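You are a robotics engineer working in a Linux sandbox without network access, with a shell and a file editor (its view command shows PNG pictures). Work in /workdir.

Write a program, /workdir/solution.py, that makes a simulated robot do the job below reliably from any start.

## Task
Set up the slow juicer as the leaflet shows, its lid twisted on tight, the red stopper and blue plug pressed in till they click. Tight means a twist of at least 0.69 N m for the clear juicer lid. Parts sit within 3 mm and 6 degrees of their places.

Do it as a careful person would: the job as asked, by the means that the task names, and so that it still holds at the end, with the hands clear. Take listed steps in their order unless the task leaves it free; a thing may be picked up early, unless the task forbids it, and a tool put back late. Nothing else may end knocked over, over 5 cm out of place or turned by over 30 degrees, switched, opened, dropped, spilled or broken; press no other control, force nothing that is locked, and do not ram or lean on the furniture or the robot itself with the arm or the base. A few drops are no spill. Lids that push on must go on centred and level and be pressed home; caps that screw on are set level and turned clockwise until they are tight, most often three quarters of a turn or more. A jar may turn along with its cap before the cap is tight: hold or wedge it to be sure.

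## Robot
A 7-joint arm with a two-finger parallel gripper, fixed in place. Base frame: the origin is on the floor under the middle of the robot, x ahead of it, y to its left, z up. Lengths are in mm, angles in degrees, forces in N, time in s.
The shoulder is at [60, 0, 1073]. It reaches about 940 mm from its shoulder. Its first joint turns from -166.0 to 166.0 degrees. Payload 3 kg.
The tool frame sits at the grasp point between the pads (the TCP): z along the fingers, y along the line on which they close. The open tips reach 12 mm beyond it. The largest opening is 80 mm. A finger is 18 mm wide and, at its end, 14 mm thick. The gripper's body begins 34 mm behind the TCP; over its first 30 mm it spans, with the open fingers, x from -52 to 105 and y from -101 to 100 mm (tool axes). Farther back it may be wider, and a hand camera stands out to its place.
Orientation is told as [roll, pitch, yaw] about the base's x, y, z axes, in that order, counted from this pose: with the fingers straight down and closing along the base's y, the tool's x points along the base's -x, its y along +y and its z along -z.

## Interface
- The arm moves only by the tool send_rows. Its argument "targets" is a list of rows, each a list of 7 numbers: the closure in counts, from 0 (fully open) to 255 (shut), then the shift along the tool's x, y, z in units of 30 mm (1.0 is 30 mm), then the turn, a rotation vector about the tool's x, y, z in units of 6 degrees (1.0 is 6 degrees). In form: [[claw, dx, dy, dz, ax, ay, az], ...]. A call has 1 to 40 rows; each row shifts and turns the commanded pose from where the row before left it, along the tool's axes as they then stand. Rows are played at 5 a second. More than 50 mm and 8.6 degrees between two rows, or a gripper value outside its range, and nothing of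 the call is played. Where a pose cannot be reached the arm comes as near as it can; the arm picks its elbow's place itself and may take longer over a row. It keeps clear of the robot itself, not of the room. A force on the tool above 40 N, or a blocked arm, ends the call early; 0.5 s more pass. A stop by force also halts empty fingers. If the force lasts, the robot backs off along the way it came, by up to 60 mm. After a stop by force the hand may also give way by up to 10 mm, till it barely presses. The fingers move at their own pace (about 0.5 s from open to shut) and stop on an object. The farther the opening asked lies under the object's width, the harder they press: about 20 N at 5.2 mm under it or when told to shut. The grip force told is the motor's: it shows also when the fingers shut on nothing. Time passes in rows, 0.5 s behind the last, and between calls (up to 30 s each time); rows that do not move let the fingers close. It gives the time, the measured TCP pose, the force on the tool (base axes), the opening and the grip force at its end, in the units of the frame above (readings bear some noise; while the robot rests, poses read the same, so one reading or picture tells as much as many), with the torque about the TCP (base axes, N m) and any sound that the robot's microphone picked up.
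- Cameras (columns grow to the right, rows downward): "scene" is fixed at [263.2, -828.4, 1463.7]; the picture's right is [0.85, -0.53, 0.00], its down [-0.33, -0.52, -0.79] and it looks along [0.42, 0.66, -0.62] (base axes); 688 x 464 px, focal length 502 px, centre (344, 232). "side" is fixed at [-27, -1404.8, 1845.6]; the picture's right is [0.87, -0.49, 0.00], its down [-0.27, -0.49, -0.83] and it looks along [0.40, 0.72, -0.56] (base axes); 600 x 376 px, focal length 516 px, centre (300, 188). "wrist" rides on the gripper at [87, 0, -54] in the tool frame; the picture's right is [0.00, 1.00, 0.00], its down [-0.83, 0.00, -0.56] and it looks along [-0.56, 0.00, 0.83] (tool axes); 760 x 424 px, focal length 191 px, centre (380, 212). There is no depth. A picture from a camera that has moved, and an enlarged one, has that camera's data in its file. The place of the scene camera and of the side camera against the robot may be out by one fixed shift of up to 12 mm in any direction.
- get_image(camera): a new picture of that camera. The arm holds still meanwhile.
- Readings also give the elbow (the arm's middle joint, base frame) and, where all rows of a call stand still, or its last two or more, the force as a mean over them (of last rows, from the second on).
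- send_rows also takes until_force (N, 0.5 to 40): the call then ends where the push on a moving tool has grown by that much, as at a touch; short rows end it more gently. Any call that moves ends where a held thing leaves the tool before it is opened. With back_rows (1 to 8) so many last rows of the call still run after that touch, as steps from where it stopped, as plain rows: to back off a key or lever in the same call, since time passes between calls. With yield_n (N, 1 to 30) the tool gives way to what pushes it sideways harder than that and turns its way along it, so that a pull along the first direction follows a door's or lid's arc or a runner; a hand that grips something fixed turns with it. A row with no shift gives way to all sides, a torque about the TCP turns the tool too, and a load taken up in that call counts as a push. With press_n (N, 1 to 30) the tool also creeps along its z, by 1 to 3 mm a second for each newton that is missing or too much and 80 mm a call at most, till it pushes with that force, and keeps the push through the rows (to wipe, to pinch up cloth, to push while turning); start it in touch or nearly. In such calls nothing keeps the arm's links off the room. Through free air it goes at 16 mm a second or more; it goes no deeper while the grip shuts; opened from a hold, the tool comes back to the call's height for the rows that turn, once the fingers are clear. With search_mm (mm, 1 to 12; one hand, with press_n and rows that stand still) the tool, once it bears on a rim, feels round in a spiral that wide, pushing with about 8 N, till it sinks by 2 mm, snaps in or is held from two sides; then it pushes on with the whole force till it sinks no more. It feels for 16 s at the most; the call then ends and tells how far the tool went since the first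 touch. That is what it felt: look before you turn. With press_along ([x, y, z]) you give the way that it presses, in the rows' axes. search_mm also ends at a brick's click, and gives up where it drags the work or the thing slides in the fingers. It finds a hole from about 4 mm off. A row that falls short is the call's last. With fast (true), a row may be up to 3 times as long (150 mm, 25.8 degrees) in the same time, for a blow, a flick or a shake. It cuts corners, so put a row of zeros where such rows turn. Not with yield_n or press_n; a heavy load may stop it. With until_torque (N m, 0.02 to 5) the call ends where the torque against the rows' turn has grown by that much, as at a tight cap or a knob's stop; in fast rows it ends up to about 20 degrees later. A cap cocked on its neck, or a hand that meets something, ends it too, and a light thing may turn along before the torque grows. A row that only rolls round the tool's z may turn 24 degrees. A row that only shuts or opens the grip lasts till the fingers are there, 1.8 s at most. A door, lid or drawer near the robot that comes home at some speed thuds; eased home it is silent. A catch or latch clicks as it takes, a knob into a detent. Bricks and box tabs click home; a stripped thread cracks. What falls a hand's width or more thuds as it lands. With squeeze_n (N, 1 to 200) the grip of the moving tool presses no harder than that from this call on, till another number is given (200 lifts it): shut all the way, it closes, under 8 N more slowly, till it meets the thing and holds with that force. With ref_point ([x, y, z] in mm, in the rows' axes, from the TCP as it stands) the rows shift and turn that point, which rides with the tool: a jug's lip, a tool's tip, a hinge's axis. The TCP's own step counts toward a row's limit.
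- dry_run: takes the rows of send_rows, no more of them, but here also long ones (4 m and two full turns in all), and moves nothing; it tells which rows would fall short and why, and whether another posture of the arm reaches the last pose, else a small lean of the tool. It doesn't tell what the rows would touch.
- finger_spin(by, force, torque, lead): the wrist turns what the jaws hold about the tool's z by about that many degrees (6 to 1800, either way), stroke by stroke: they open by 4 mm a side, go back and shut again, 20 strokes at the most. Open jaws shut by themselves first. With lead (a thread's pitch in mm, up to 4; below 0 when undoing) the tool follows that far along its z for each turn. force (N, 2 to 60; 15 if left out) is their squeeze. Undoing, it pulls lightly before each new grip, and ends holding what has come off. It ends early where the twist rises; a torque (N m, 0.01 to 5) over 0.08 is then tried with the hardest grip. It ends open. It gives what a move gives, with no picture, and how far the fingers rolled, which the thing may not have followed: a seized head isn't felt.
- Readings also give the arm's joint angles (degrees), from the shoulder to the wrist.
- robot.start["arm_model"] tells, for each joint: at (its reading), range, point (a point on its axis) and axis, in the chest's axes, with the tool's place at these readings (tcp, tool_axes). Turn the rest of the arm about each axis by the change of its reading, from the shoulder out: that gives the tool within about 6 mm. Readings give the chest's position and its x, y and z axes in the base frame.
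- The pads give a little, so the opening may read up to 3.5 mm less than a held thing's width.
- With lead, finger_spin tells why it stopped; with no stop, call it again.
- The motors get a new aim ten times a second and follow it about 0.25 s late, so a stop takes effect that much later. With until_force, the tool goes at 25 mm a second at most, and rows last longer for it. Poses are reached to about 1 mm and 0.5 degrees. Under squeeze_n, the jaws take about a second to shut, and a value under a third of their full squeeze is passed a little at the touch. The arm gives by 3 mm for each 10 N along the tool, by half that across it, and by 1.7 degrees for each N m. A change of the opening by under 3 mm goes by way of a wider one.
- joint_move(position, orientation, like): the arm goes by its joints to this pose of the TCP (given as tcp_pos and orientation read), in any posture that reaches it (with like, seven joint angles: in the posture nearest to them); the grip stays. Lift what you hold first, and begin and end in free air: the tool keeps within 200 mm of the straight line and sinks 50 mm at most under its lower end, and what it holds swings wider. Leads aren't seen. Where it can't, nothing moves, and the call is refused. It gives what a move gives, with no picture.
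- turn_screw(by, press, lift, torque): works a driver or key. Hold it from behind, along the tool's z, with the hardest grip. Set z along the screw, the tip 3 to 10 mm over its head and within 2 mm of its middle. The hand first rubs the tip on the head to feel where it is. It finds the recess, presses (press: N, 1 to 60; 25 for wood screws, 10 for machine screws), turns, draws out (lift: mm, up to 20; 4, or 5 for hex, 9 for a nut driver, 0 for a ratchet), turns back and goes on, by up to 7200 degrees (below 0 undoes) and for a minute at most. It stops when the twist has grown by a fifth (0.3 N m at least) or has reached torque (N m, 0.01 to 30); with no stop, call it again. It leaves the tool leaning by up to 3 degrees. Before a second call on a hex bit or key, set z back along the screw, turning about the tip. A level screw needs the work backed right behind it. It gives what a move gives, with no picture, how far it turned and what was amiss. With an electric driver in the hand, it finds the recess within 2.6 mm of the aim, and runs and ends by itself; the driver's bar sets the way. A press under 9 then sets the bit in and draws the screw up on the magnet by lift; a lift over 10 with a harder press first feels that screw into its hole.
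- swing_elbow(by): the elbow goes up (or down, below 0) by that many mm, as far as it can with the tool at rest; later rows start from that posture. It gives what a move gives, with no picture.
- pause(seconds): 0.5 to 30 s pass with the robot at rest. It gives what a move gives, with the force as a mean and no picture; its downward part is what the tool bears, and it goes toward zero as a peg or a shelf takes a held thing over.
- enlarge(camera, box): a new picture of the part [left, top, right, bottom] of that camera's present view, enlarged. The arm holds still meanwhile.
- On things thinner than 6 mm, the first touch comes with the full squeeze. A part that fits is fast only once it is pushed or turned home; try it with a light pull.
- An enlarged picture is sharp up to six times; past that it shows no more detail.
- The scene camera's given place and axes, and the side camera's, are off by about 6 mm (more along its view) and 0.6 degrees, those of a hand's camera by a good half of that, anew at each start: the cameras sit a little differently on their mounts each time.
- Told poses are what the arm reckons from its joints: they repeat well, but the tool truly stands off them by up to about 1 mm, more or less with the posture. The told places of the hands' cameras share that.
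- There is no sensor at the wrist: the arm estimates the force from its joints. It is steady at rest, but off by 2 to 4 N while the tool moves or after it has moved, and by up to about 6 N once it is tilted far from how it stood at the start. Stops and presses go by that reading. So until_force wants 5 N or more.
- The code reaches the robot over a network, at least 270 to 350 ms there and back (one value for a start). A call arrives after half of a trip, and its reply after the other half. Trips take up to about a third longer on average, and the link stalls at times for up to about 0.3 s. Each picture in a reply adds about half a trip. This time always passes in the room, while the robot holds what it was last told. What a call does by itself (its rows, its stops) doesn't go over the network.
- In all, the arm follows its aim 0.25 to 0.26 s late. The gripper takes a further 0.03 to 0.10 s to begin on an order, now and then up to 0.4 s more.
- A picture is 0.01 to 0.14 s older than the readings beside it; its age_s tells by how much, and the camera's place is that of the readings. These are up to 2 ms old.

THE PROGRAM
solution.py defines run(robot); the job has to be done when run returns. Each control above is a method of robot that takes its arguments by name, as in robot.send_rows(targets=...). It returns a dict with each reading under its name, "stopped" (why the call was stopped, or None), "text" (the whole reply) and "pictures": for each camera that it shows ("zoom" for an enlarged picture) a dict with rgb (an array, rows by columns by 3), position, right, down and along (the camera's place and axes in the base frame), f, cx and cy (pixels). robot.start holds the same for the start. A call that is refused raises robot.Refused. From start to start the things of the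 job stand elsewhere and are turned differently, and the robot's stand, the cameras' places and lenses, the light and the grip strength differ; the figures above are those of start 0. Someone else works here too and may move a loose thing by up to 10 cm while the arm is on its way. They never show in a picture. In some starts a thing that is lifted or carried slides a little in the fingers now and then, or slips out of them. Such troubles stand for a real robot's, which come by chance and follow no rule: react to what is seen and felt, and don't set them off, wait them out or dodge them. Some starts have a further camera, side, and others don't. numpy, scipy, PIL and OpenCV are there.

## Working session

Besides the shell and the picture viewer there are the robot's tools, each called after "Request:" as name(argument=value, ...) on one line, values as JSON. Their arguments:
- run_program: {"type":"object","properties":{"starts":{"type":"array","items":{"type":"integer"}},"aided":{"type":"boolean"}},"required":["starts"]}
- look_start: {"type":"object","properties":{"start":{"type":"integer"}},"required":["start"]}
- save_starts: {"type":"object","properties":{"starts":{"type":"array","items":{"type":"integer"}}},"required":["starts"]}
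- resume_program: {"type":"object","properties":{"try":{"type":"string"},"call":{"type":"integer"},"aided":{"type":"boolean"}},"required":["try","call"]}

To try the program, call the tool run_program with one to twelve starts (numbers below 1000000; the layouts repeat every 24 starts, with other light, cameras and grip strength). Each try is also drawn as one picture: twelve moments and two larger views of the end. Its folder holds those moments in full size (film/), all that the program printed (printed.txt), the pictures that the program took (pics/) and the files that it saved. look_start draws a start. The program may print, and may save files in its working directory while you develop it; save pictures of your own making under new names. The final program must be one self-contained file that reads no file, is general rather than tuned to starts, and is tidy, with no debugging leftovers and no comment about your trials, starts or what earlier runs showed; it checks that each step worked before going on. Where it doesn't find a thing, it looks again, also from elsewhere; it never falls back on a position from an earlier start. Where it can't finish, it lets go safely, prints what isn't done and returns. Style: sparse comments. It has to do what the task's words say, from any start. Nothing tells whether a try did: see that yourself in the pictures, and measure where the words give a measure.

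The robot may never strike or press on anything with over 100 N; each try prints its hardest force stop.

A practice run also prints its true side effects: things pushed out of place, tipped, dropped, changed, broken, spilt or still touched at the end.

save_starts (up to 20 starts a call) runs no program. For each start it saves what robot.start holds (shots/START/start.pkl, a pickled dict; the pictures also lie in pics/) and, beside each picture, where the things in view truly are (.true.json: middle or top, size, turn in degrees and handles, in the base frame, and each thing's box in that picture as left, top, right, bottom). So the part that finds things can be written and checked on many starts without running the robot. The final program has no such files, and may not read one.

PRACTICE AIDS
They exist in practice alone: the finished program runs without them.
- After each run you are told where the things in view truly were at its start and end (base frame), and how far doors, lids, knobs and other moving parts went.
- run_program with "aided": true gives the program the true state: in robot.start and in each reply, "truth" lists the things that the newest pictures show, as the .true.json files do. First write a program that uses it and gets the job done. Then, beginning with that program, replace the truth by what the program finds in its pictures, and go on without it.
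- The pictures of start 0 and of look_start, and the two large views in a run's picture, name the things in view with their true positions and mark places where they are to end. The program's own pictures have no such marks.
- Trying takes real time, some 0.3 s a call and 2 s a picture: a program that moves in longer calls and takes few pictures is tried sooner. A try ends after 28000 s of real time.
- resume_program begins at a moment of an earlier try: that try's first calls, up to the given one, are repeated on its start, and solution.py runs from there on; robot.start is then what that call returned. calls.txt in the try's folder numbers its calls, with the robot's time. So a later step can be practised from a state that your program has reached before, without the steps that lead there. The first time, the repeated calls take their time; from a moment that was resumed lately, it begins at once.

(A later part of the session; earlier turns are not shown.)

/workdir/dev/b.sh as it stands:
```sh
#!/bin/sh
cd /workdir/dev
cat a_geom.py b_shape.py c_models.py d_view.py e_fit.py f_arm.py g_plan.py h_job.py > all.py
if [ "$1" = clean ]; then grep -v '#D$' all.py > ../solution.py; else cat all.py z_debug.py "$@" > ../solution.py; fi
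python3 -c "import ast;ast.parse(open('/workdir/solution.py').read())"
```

View /workdir/pics/a.png

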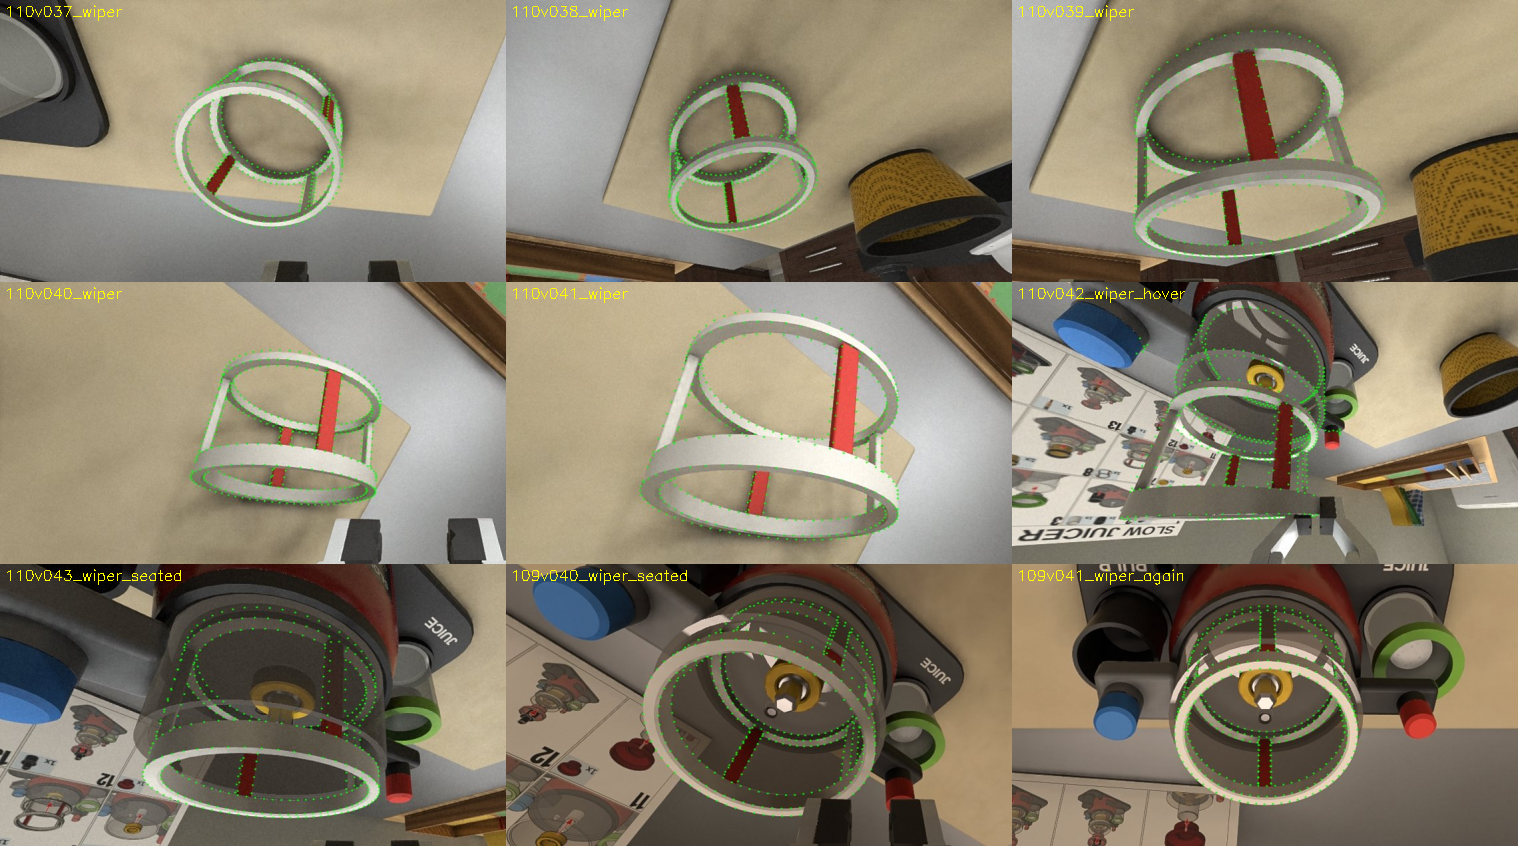

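```bash
cd /workdir/dev && ./b.sh clean && python3 lint.py; wc ../solution.py; awk 'length>120' ../solution.py | wc -l; grep -n "#" ../solution.py | head -80
```

```text
outlines 204 unused {'eye', 'step'}
outlines 240 unused {'eye', 'step'}
skin 243 unused {'step'}
attrs never read set()
undefined set()
['        print("The juicer is set up." if job.lid_tight else "Not done: the lid did not get tight; all else is set up.")', '        print(f"Stopped, as {trouble}. Not done: {\', \'.join(job.loose) or \'moving the hand clear\'}.")']
['# ---------------------------------------------------------------- geometry', '# ---------------------------------------------------------------- solids', '# hue, saturation, and brightness relative to the bright part of the picture', '# ---------------------------------------------------------------- the parts', '# ---------------------------------------------------------------- pictures', '# ---------------------------------------------------------------- fitting', '# ---------------------------------------------------------------- the arm', '# ---------------------------------------------------------------- grips and clearance', '# radius, width and grips at the foot of a part that has fallen over', '# distances from the axis at which a lying part is held by its two ends', '# ---------------------------------------------------------------- the job', '# torque to stop at (N m), degrees a row, rows; quick strokes get more twist out of a weak grip', '# The hand turns back at a stop from a quick stroke, so that ends with the pads sliding clockwise.']
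 1916 12396 97898 ../solution.py
0
15:# ---------------------------------------------------------------- geometry
87:# ---------------------------------------------------------------- solids
89:# hue, saturation, and brightness relative to the bright part of the picture
309:# ---------------------------------------------------------------- the parts
379:# ---------------------------------------------------------------- pictures
510:# ---------------------------------------------------------------- fitting
850:# ---------------------------------------------------------------- the arm
994:# ---------------------------------------------------------------- grips and clearance
1026:# radius, width and grips at the foot of a part that has fallen over
1032:# distances from the axis at which a lying part is held by its two ends
1375:# ---------------------------------------------------------------- the job
1380:# torque to stop at (N m), degrees a row, rows; quick strokes get more twist out of a weak grip
1852:                # The hand turns back at a stop from a quick stroke, so that ends with the pads sliding clockwise.
```

```bash
cd /workdir/dev && cat b.sh; wc -l a_geom.py b_shape.py c_models.py d_view.py e_fit.py f_arm.py g_plan.py h_job.py z_debug.py; ls /workdir; ls /workdir/tries 2>/dev/null | tail -5
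```

```text
#!/bin/sh
cd /workdir/dev
cat a_geom.py b_shape.py c_models.py d_view.py e_fit.py f_arm.py g_plan.py h_job.py > all.py
if [ "$1" = clean ]; then grep -v '#D$' all.py > ../solution.py; else cat all.py z_debug.py "$@" > ../solution.py; fi
python3 -c "import ast;ast.parse(open('/workdir/solution.py').read())"
    86 a_geom.py
   222 b_shape.py
    70 c_models.py
   131 d_view.py
   340 e_fit.py
   145 f_arm.py
   381 g_plan.py
   568 h_job.py
    37 z_debug.py
  1980 total
dev
pics
runs
shots
solution.py
start0
survey.py
t1.py
```

```bash
cd /workdir && sed -n 1,510p solution.py
```

```text
"""Sets up the slow juicer: finds each part with the hand camera, fits it, and checks its seat."""
import contextlib
import functools
import itertools

import cv2
import numpy as np
from scipy.spatial import ConvexHull
from scipy.spatial.transform import Rotation

EX, EY, EZ = np.eye(3)
TABLE, BOARD = 750.0, 762.0


# ---------------------------------------------------------------- geometry

def norm(v):
    return np.linalg.norm(v, axis=-1)


def unit(v):
    v = np.asarray(v, float)
    return v / np.maximum(norm(v), 1e-9)[..., None]


def frame(rot=None, pos=(0, 0, 0)):
    pose = np.eye(4)
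    if rot is not None:
        pose[:3, :3] = rot
    pose[:3, 3] = pos
    return pose


def shift(x=0.0, y=0.0, z=0.0):
    return frame(None, (x, y, z))


def turn(axis, degrees):
    return frame(Rotation.from_rotvec(unit(axis) * np.radians(degrees)).as_matrix())


def inv(pose):
    return np.linalg.inv(pose)


def apply(pose, points):
    return np.asarray(points, float) @ pose[:3, :3].T + pose[:3, 3]


def moved(pose, offset):
    return shift(*offset) @ pose


def twisted(pose, twist, pivot):
    """The pose after a shift twist[:3] and a turn twist[3:] (radians) about a point."""
    rot = Rotation.from_rotvec(twist[3:]).as_matrix()
    return frame(rot, pivot + twist[:3] - rot @ pivot) @ pose


def swing(a, b):
    """The shortest turn that takes direction a to direction b."""
    axis = np.cross(a, b)
    return turn(axis if norm(axis) > 1e-9 else EX, angle(a, b))


def angle(a, b):
    return float(np.degrees(np.arccos(np.clip(unit(a) @ unit(b), -1, 1))))


def turn_between(a, b):
    return float(np.degrees(Rotation.from_matrix(a[:3, :3].T @ b[:3, :3]).magnitude()))


def heading(v):
    return float(np.degrees(np.arctan2(v[1], v[0])))


def wrap(degrees, period=360):
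    return (degrees + period / 2) % period - period / 2


def ring(radius, count, z=0.0):
    a = (np.arange(count) + 0.5) * 2 * np.pi / count
    return np.c_[radius * np.cos(a), radius * np.sin(a), np.full(count, z)]


# ---------------------------------------------------------------- solids

# hue, saturation, and brightness relative to the bright part of the picture
COLOURS = {
    "red": ((-20, 13), (0.42, 2), (-1, 9)),
    "orange": ((14, 35), (0.64, 2), (0.3, 9)),
    "brown": ((8, 34), (0.27, 0.8), (-1, 0.8)),
    "gold": ((28, 54), (0.55, 2), (-1, 1.1)),
    "yellow": ((36, 62), (0.5, 2), (0.3, 9)),
    "green": ((68, 130), (0.35, 2), (-1, 9)),
    "blue": ((195, 235), (0.38, 2), (-1, 9)),
    "black": (None, (-1, 0.42), (-1, 0.58)),
    "grey": (None, (-1, 0.2), (0.25, 9)),
    "white": (None, (-1, 0.22), (0.5, 9)),
    "clear": (None, (-1, 0.23), (0.46, 9)),
    "smoke": (None, (-1, 0.4), (0.22, 9)),
}


class Lathe:
    """A body of revolution; the outline (r, z) is closed and runs outward along the bottom first.

    Blunt corners show no edge, and a body without a colour only takes up room.
    """

    def __init__(self, colour, outline, at=(0, 0), blunt=()):
        self.colour, self.at = colour, np.array([*at, 0.0])
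        self.solid = colour not in ("clear", "smoke")
        self.a = np.array(outline, float)
        self.b = np.roll(self.a, -1, 0)
        self.along = unit(self.b - self.a)
        self.length = norm(self.b - self.a)
        self.out = np.c_[self.along[:, 1], -self.along[:, 0]]
        self.faces = np.flatnonzero(self.a[:, 0] + self.b[:, 0] > 0)
        self.corners = [i for i in range(len(self.a)) if self.a[i, 0] > 0 and i not in blunt]

    def creases(self, step):
        """Points, tangents and outward normals of the circular edges."""
        for i in self.corners:
            r, z = self.a[i]
            radial = ring(1, int(np.clip(2 * np.pi * r / step, 10, 90)))
            nr, nz = unit(self.out[i] + self.out[i - 1])
            yield self.at + r * radial + z * EZ, np.cross(EZ, radial), nr * radial + nz * EZ

    def outlines(self, eye, step):
        eye = eye - self.at
        for i in self.faces:
            (nr, nz), (r, z) = self.out[i], self.a[i]
            count = int(self.length[i] / step + 0.4)
            cos = (nr * r - nz * (eye[2] - z)) / (nr * norm(eye[:2]) + 1e-9)
            if nr < 0.1 or abs(cos) > 0.98 or not count or not self.colour:
                continue
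            rz = self.a[i] + np.outer((np.arange(count) + 0.5) / count, self.b[i] - self.a[i])
            for side in (-1, 1):
                phi = np.arctan2(eye[1], eye[0]) + side * np.arccos(cos)
                basis = np.array([[np.cos(phi), np.sin(phi), 0], EZ])
                both = np.tile([self.along[i] @ basis, self.out[i] @ basis], (count, 1, 1))
                yield self.at + rz @ basis, both[:, 0], both[:, 1]

    def skin(self, step):
        for i in self.faces:
            count = max(1, int(self.length[i] / step + 0.5))
            for s in (np.arange(count) + 0.5) / count:
                r, z = self.a[i] + s * (self.b[i] - self.a[i])
                radial = ring(1, max(3, int(2 * np.pi * r / step)))
                yield self.at + r * radial + z * EZ, self.out[i, 0] * radial + self.out[i, 1] * EZ

    def hides(self, points, eye):
        p, d, f = points - self.at, eye - points, self.faces
        nr, nz = self.out[f].T
        k = (self.out[f] * self.a[f]).sum(1) - p[:, 2:] * nz
        m = d[:, 2:] * nz
        qa = nr ** 2 * (d[:, :2] ** 2).sum(1)[:, None] - m ** 2
        qb = nr ** 2 * (p[:, :2] * d[:, :2]).sum(1)[:, None] + k * m
        qc = nr ** 2 * (p[:, :2] ** 2).sum(1)[:, None] - k ** 2
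        root = np.sqrt(np.maximum(qb ** 2 - qa * qc, 0))
        hit = np.zeros(len(p), bool)
        for sign in (-1, 1):
            t = (sign * root - qb) / np.where(np.abs(qa) < 1e-9, 1e-9, qa)
            dr = np.hypot(p[:, :1] + t * d[:, :1], p[:, 1:2] + t * d[:, 1:2]) - self.a[f, 0]
            dz = p[:, 2:] + t * d[:, 2:] - self.a[f, 1]
            s = dr * self.along[f, 0] + dz * self.along[f, 1]
            on = (np.abs(dr * nr + dz * nz) < 0.02) & (s >= 0) & (s <= self.length[f])
            hit |= (on & (t > 0) & (t < 1)).any(1)
        return hit

    def distance(self, points):
        p = points - self.at
        r, z = np.hypot(p[:, :1], p[:, 1:2]), p[:, 2:]
        f = self.faces
        dr, dz = r - self.a[f, 0], z - self.a[f, 1]
        s = np.clip(dr * self.along[f, 0] + dz * self.along[f, 1], 0, self.length[f])
        gap = np.hypot(dr - s * self.along[f, 0], dz - s * self.along[f, 1]).min(1)
        spans = (z > self.a[f, 1]) != (z > self.b[f, 1])
        outside_of = (dr * self.along[f, 1] - dz * self.along[f, 0]) * self.along[f, 1] < 0
        return np.where((spans & outside_of).sum(1) % 2, -gap, gap)


class Block:
    """A box; only a box with sharp edges lends them to a fit."""

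    def __init__(self, colour, low, high, pose=None, sharp=False):
        self.colour, self.sharp, self.solid = colour, sharp, True
        self.half = np.abs(np.subtract(high, low)) / 2
        self.pose = (np.eye(4) if pose is None else pose) @ shift(*np.add(low, high) / 2)
        self.back = inv(self.pose)

    def creases(self, step):
        for axis in range(3 if self.sharp else 0):
            count = int(2 * self.half[axis] / step)
            for signs in ((1, 1), (1, -1), (-1, 1), (-1, -1)):
                out = np.tile(np.insert(signs, axis, 0), (count, 1))
                p = out * self.half
                p[:, axis] = ((np.arange(count) + 0.5) / max(count, 1) * 2 - 1) * self.half[axis]
                rot = self.pose[:3, :3]
                yield apply(self.pose, p), np.tile(rot[:, axis], (count, 1)), unit(out) @ rot.T

    def outlines(self, eye, step):
        return ()

    def skin(self, step):
        counts = np.maximum(1, 2 * self.half / step + 0.5).astype(int)
        for axis in range(3):
            for side in (-1, 1):
                ticks = [(np.arange(n) + 0.5) / n * 2 - 1 for n in counts]
                ticks[axis] = [side]
                p = np.stack(np.meshgrid(*ticks), -1).reshape(-1, 3) * self.half
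                yield apply(self.pose, p), np.tile(side * self.pose[:3, axis], (len(p), 1))

    def hides(self, points, eye):
        p = apply(self.back, points)
        d = apply(self.back, eye) - p + 1e-9
        t0, t1 = (-self.half - p) / d, (self.half - p) / d
        return np.maximum(np.minimum(t0, t1).max(1), 0) < np.minimum(np.maximum(t0, t1).min(1), 1)

    def distance(self, points):
        q = np.abs(apply(self.back, points)) - self.half
        return norm(np.maximum(q, 0)) + np.minimum(q.max(1), 0)


class Wire:
    """A thin edge along a path, such as a rib or the outline of a plate."""
    solid, colour = False, None

    def __init__(self, path):
        self.path = np.array(path, float)

    def creases(self, step):
        run = np.r_[0, np.cumsum(norm(np.diff(self.path, axis=0)))]
        s = np.arange(step / 2, run[-1], step)
        p, q = (np.stack([np.interp(s + ds, run, c) for c in self.path.T], 1) for ds in (0, 0.1))
        yield p, unit(q - p), np.tile(EZ, (len(p), 1))

    def outlines(self, eye, step):
        return ()

    def skin(self, step):
        return ()

    def distance(self, points):
        return np.full(len(points), np.inf)


class Shape:
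    """A rigid thing made of solids, with its origin at the middle of its foot.

    The solids are round about the axis; marks are not, and repeat after period degrees.
    """

    def __init__(self, *solids, marks=(), period=0, lying=90, step=None):
        self.solids, self.period, self.lying = solids + tuple(marks), period, lying
        cloud = np.vstack([p for s in self.solids for p, *_ in (*s.skin(6), *s.creases(6))])
        self.height, self.radius = cloud[:, 2].max(), norm(cloud[:, :2]).max()
        self.middle = self.height / 2 * EZ
        self.size = norm(cloud - self.middle).max()
        self.slender = self.height > 8 * self.radius
        self.step = step or min(self.size / 9, 5)
        self.fixed = [c for s in self.solids for c in s.creases(self.step)]
        patches = [(p, n, s.colour) for s in self.solids for p, n in s.skin(1.4 * self.step)]
        self.cloud = np.vstack([c[0] for c in patches + self.fixed])
        self.hull = self.cloud[ConvexHull(self.cloud).vertices]
        patches = [p for p in patches if p[2] in COLOURS]
        if patches:
            order = np.random.default_rng(0).permutation(sum(len(p[0]) for p in patches))[:500]
            self.skin, self.normals = (np.vstack([p[i] for p in patches])[order] for i in (0, 1))
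            self.colours = np.concatenate([[c] * len(p) for p, _, c in patches])[order]
            self.main_colour = max(sorted(set(self.colours)), key=list(self.colours).count)
        self.core = Shape(*solids, lying=lying) if marks else self
        self.marks = Marks(self, *marks) if marks else None

    def hides(self, points, eye):
        hidden = np.zeros(len(points), bool)
        for solid in self.solids:
            if solid.solid:
                hidden |= solid.hides(points, eye)
        return hidden

    def edges(self, eye):
        """Points and tangents of the edges seen from a point."""
        parts = self.fixed + [c for s in self.solids for c in s.outlines(eye, self.step)]
        points, tangents, normals = (np.vstack([c[i] for c in parts]) for i in range(3))
        seen = ~self.hides(points + 0.25 * normals, eye)
        return points[seen], tangents[seen]

    def patches(self, eye, most):
        """Points of the surface seen from a point, and their colours."""
        index = np.flatnonzero((unit(eye - self.skin) * self.normals).sum(1) > 0.3)[:2 * most]
        index = index[~self.hides(self.skin[index] + 0.25 * self.normals[index], eye)][:most]
        return self.skin[index], self.colours[index]

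    def distance(self, points):
        return np.min([s.distance(points) for s in self.solids], axis=0)


class Marks(Shape):
    """Only the marks of a shape, hidden by the whole of it."""

    def __init__(self, whole, *marks):
        super().__init__(*marks, step=3)
        self.hides = whole.hides


# ---------------------------------------------------------------- the parts

def tube(colour, inner, outer, low, high, at=(0, 0)):
    return Lathe(colour, [(inner, low), (outer, low), (outer, high), (inner, high)], at)


def beaker(colour):
    return Shape(Lathe(colour, [(0, 0), (25.8, 0), (29, 58), (26, 58), (23, 4.2), (0, 4.2)]), lying=87)


def plug(colour, stem, head):
    return Shape(Lathe(colour, [(0, 0), (stem - 1.4, 0), (stem, 1.4), (stem, 8), (head, 8), (head, 22),
                                (head - 2, 24), (0, 24)], blunt=(2, 3)))


def plate_outline(x, y, r, z):
    corners = [(x - r, y - r), (r - x, y - r), (r - x, r - y), (x - r, r - y)]
    path = [(cx + r * np.cos(a), cy + r * np.sin(a), z) for k, (cx, cy) in enumerate(corners)
            for a in np.radians(np.linspace(90 * k, 90 * k + 90, 7))]
    return Wire(path + path[:1])


def strut(colour, degrees):
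    return Block(colour, (45, -4, 6), (49.5, 4, 54), turn(EZ, degrees), sharp=True)


SHAPES = {
    "juice beaker": beaker("clear"),
    "pulp beaker": beaker("black"),
    "sieve": Shape(tube("green", 21.9, 29.5, 18, 28),
                   Lathe("steel", [(0, 0), (17, 0), (24.3, 18), (22, 18), (15, 3), (0, 3)], blunt=(2, 3)), lying=55),
    "drum": Shape(Lathe("smoke", [(10, 0.5), (55, 0.5), (55, 56), (52, 56), (51, 55), (51, 6), (10, 6)], blunt=(0, 3)),
                  marks=(Block("black", (-102, -10, 18), (-54, 10, 34)), tube("black", 5.4, 9, 34, 42, (-88, 0)),
                         Block("grey", (54, -17, 16), (102, 17, 34)), tube("grey", 8.7, 12.5, 34, 42, (86, 0))),
                  period=360),
    "stopper": plug("red", 4.9, 9),
    "plug": plug("blue", 7.8, 12),
    "seal": Shape(Lathe("yellow", [(11, 0), (16, 0), (17, 0.9), (17, 11), (16, 12), (11, 12), (9.9, 11), (9.9, 0.9)],
                        blunt=(0, 1))),
    "wiper": Shape(tube("white", 44.5, 49.8, 0, 6),
                   Lathe("white", [(44.5, 54), (49.8, 54), (49.8, 64), (45.4, 64), (44.5, 63)], blunt=(3,)),
                   marks=(strut(None, 0), strut("red", 90), strut(None, 180), strut("red", 270)), period=180),
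    "strainer": Shape(tube("black", 39.9, 43.7, 60, 76), tube("black", 17.8, 32.9, 0, 4.3),
                      Lathe("gold", [(30.2, 4.3), (32.8, 4.3), (42.9, 60), (40, 60)], blunt=(1, 2, 3)), lying=80),
    "auger": Shape(Lathe("brown", [(0, 0), (23.4, 0), (27, 44), (12, 64), (12, 84), (10, 86), (0, 86)]), lying=85),
    "lid": Shape(tube("black", 55.6, 59.4, 0, 14),
                 Lathe("smoke", [(51, 14), (55, 14), (55, 46.2), (24, 46.2), (24, 95.2), (23, 96), (21, 96), (21, 42.5),
                                 (51, 42.5)], blunt=(0, 1, 5, 8)), lying=122),
    "hopper": Shape(Lathe("red", [(24.5, 0), (28.2, 0), (28.2, 16.8), (45.9, 30), (45.9, 42), (41.9, 42), (41.9, 30),
                                  (26.5, 18), (22, 18), (21, 17), (21, 14), (24.5, 14)], blunt=(8,)), lying=60),
    "pusher": Shape(Lathe("black", [(0, 0), (19.8, 0), (20, 38.5), (25, 38.5), (25, 43.2), (13, 43.2), (13, 75),
                                    (10, 78), (0, 78)]), lying=82),
    "brush": Shape(Lathe("orange", [(0, 0), (3.6, 0), (4.5, 1), (4.5, 44), (6, 50), (6, 76), (3, 82), (0, 82)],
                         blunt=(2, 3, 4, 5)),
                   Lathe(None, [(0, 85), (7.8, 85), (7.8, 113), (0, 113)], blunt=(1, 2)), step=2),
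}
BASE = Shape(Lathe("black", [(0, 79), (61.2, 79), (61.2, 88.5), (57.8, 88.5), (55.8, 86.4), (55.8, 80), (0, 80)]),
             Lathe("red", [(0, 6), (66.2, 6), (66.2, 46), (62, 79), (0, 79)], blunt=(2, 3)),
             Lathe("black", [(0, 80), (9.5, 80), (9.5, 95), (8, 96.5), (0, 96.5)]),
             Lathe("steel", [(0, 96.5), (6.6, 96.5), (6.6, 113), (4.4, 116), (0, 116)], blunt=(1,)),
             Lathe("steel", [(0, 80), (3.8, 80), (3.8, 85.5), (0, 85.5)], (0, 32)),
             tube("black", 27, 30, 6, 12, (-101, 0)), tube("black", 27, 30, 6, 12, (101, 0)),
             tube("black", 6.4, 8.5, 6, 34, (68, -54)),
             plate_outline(137.5, 67.5, 25, 6), period=360)
BRUSH_STAND = shift(70, -160, 0)
HOLDERS = Shape(tube("wood", 6.4, 8.8, 0, 22, (70, -160)), tube("wood", 8.5, 12, 0, 9, (12, -124)),
                tube("wood", 5.5, 9, 0, 9, (14, -187)))
LEAFLET = Shape(Block("white", (-210, 0, 0), (210, 2, 297), turn(EX, -30), sharp=True), period=360, step=10)


# ---------------------------------------------------------------- pictures

def within(values, limits, softness):
    return np.clip(0.5 + np.minimum(values - limits[0], limits[1] - values) / softness, 0, 1)


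class View:
    """One picture with its camera, prepared for edge and colour look-ups."""

    def __init__(self, picture, tool=None, mount=None):
        self.rgb, self.f, self.tool = np.ascontiguousarray(picture["rgb"]), picture["f"], tool
        self.centre = np.array([picture["cx"], picture["cy"]]) - 0.5
        axes = np.array([picture["right"], picture["down"], picture["along"]], float).T
        self.pose = frame(axes, picture["position"]) if tool is None else tool @ mount
        self.error = 8.0 if tool is None else 0.5
        self.limit = np.array(self.rgb.shape[1::-1]) - 1
        self.hand, self.screens, self.maps = [], [], {}
        tone = cv2.GaussianBlur(np.sqrt(self.rgb.astype(np.float32) + 12), (0, 0), 1.0)
        gx, gy = cv2.Scharr(tone, -1, 1, 0) / 32, cv2.Scharr(tone, -1, 0, 1) / 32
        tensor = np.dstack([(gx * gx).sum(2), (gx * gy).sum(2), (gy * gy).sum(2)])
        noise = np.quantile(tensor[::3, ::3, 0] + tensor[::3, ::3, 2], 0.3)
        self.tensor = tensor / np.float32(max(noise, 2e-4))

    @property
    def eye(self):
        return self.pose[:3, 3]

    def project(self, points):
        q = (points - self.eye) @ self.pose[:3, :3]
        depth = np.maximum(q[..., 2], 1e-3)
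        return self.centre + self.f * q[..., :2] / depth[..., None], depth

    def inside(self, pixels, margin=2):
        return ((pixels > margin) & (pixels < self.limit - margin)).all(-1)

    def cells(self, points):
        """Row and column of each point, and whether it is in the picture."""
        pixels = self.project(points)[0]
        at = np.clip(pixels + 0.5, 0, self.limit).astype(int)
        return at[..., 1], at[..., 0], self.inside(pixels)

    def unscreened(self, points):
        free = np.ones(len(points), bool)
        if len(points):
            rays = unit(points - self.eye)
            for shape, pose in self.screens:
                offset = apply(pose, shape.middle) - self.eye
                if norm(np.cross(rays, offset)).min() < shape.size:
                    back = inv(pose)
                    free &= ~shape.hides(apply(back, points), apply(back, self.eye))
        return free

    def colour(self, name):
        """How well each pixel agrees with a colour, from 0 to 1."""
        if "hsv" not in self.maps:
            smooth = cv2.GaussianBlur(self.rgb, (0, 0), 1.0).astype(np.float32)
            hsv = cv2.cvtColor(smooth + 3, cv2.COLOR_RGB2HSV)
            hsv[..., 0], hsv[..., 2] = wrap(hsv[..., 0] - 140) + 140, hsv[..., 2] / np.quantile(hsv[::4, ::4, 2], 0.8)
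            self.maps["hsv"] = hsv.astype(np.float16)
        if name not in self.maps:
            agree = 1.0
            for channel, (limits, softness) in enumerate(zip(COLOURS[name], (6, 0.08, 0.12))):
                if limits:
                    agree = agree * within(self.maps["hsv"][..., channel].astype(np.float32), limits, softness)
            self.maps[name] = agree.astype(np.float16)
        return self.maps[name]

    def edge_distance(self):
        """Pixels to the nearest edge, for each of eight edge directions."""
        if "edges" not in self.maps:
            xx, xy, yy = np.moveaxis(self.tensor, 2, 0)
            size, way = np.minimum(np.hypot(xx - yy, 2 * xy) ** 0.5 * 50, 2e4), np.arctan2(2 * xy, xx - yy) / 2
            edges = cv2.Canny((size * np.cos(way)).astype(np.int16), (size * np.sin(way)).astype(np.int16),
                              130, 220, L2gradient=True) > 0
            gaps = [cv2.distanceTransform(np.uint8(~edges | (np.abs(wrap(way - k * np.pi / 8, np.pi)) > 0.33)),
                                          cv2.DIST_L2, 3) for k in range(8)]
            self.maps["edges"] = np.minimum(gaps, 250).astype(np.float16)
        return self.maps["edges"]

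    def edges(self, shape, pose):
        """The shape's visible edge points: place, pixel, normal in the picture, pixels per mm of shift."""
        points, tangents = shape.edges(apply(inv(pose), self.eye))
        points, tangents = apply(pose, points), tangents @ pose[:3, :3].T
        pixels, depth = self.project(points)
        run = self.project(points + 0.1 * tangents)[0] - pixels
        keep = self.inside(pixels) & (norm(run) * depth / self.f > 0.02) & self.unscreened(points)
        points, pixels, depth, normals = points[keep], pixels[keep], depth[keep], unit(run[keep, ::-1] * [-1, 1])
        slope = np.c_[normals * self.f, -((pixels - self.centre) * normals).sum(1)] / depth[:, None]
        return points, pixels, normals, slope @ self.pose[:3, :3].T

    def crossings(self, pixels, normals, reach):
        """Strength (0 to 1) and exact offset of the picture's edges along each normal."""
        steps = np.arange(-reach - 1, reach + 2)
        at = (pixels[:, None] + steps[:, None] * normals[:, None]).astype(np.float32)
        xx, xy, yy = np.moveaxis(cv2.remap(self.tensor, at, None, cv2.INTER_LINEAR), 2, 0)
        nx, ny = normals[:, :1], normals[:, 1:]
        across = np.maximum(xx * nx * nx + 2 * xy * nx * ny + yy * ny * ny, 0)
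        size = np.sqrt(across)
        low, mid, high = size[:, :-2], size[:, 1:-1], size[:, 2:]
        power = np.maximum(across - 6 * (xx + yy - across), 0)[:, 1:-1]
        strength = np.where((mid > low) & (mid >= high), power / (power + 16), 0)
        return strength, steps[1:-1] + np.clip(0.5 * (low - high) / np.minimum(low + high - 2 * mid, -1e-6), -0.5, 0.5)

    def hues(self, shape, pose, offsets, most=70):
        """Colour agreement, and the share of the shape in view, for each offset of the pose."""
        points, colours = shape.patches(apply(inv(pose), self.eye), most)
        points = apply(pose, points)
        free = self.unscreened(points)
        rows, columns, inside = self.cells(points + offsets[:, None])
        inside = inside & free
        agree = np.zeros(inside.shape)
        for name in set(colours):
            mine = colours == name
            agree[:, mine] = self.colour(name)[rows[:, mine], columns[:, mine]]
        seen = inside.sum(1)
        return (agree * inside).sum(1) / np.maximum(seen, 1), seen / max(len(points), 1)

    def outlines(self, shape, pose, offsets, tolerance, most=80):
        """How nearly the shape's edges lie on picture edges of their direction, for each offset of the pose."""
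        points, _, normals, slope = self.edges(shape, pose)
        if len(points) < 6:
            return np.zeros(len(offsets))
        pick = np.linspace(0, len(points) - 1, min(most, len(points))).astype(int)
        way = np.round(np.arctan2(normals[pick, 1], normals[pick, 0]) * 8 / np.pi).astype(int)
        rows, columns, inside = self.cells(points[pick] + offsets[:, None])
        width = max(tolerance * np.median(norm(slope)), 1.5)
        near, cross = (np.exp(-0.5 * (self.edge_distance()[k % 8, rows, columns].astype(np.float32) / width) ** 2)
                       for k in (way, way + 4))
        return ((near - 0.4 * cross) * inside).sum(1) / (inside.sum(1) + 4)


# ---------------------------------------------------------------- fitting
```

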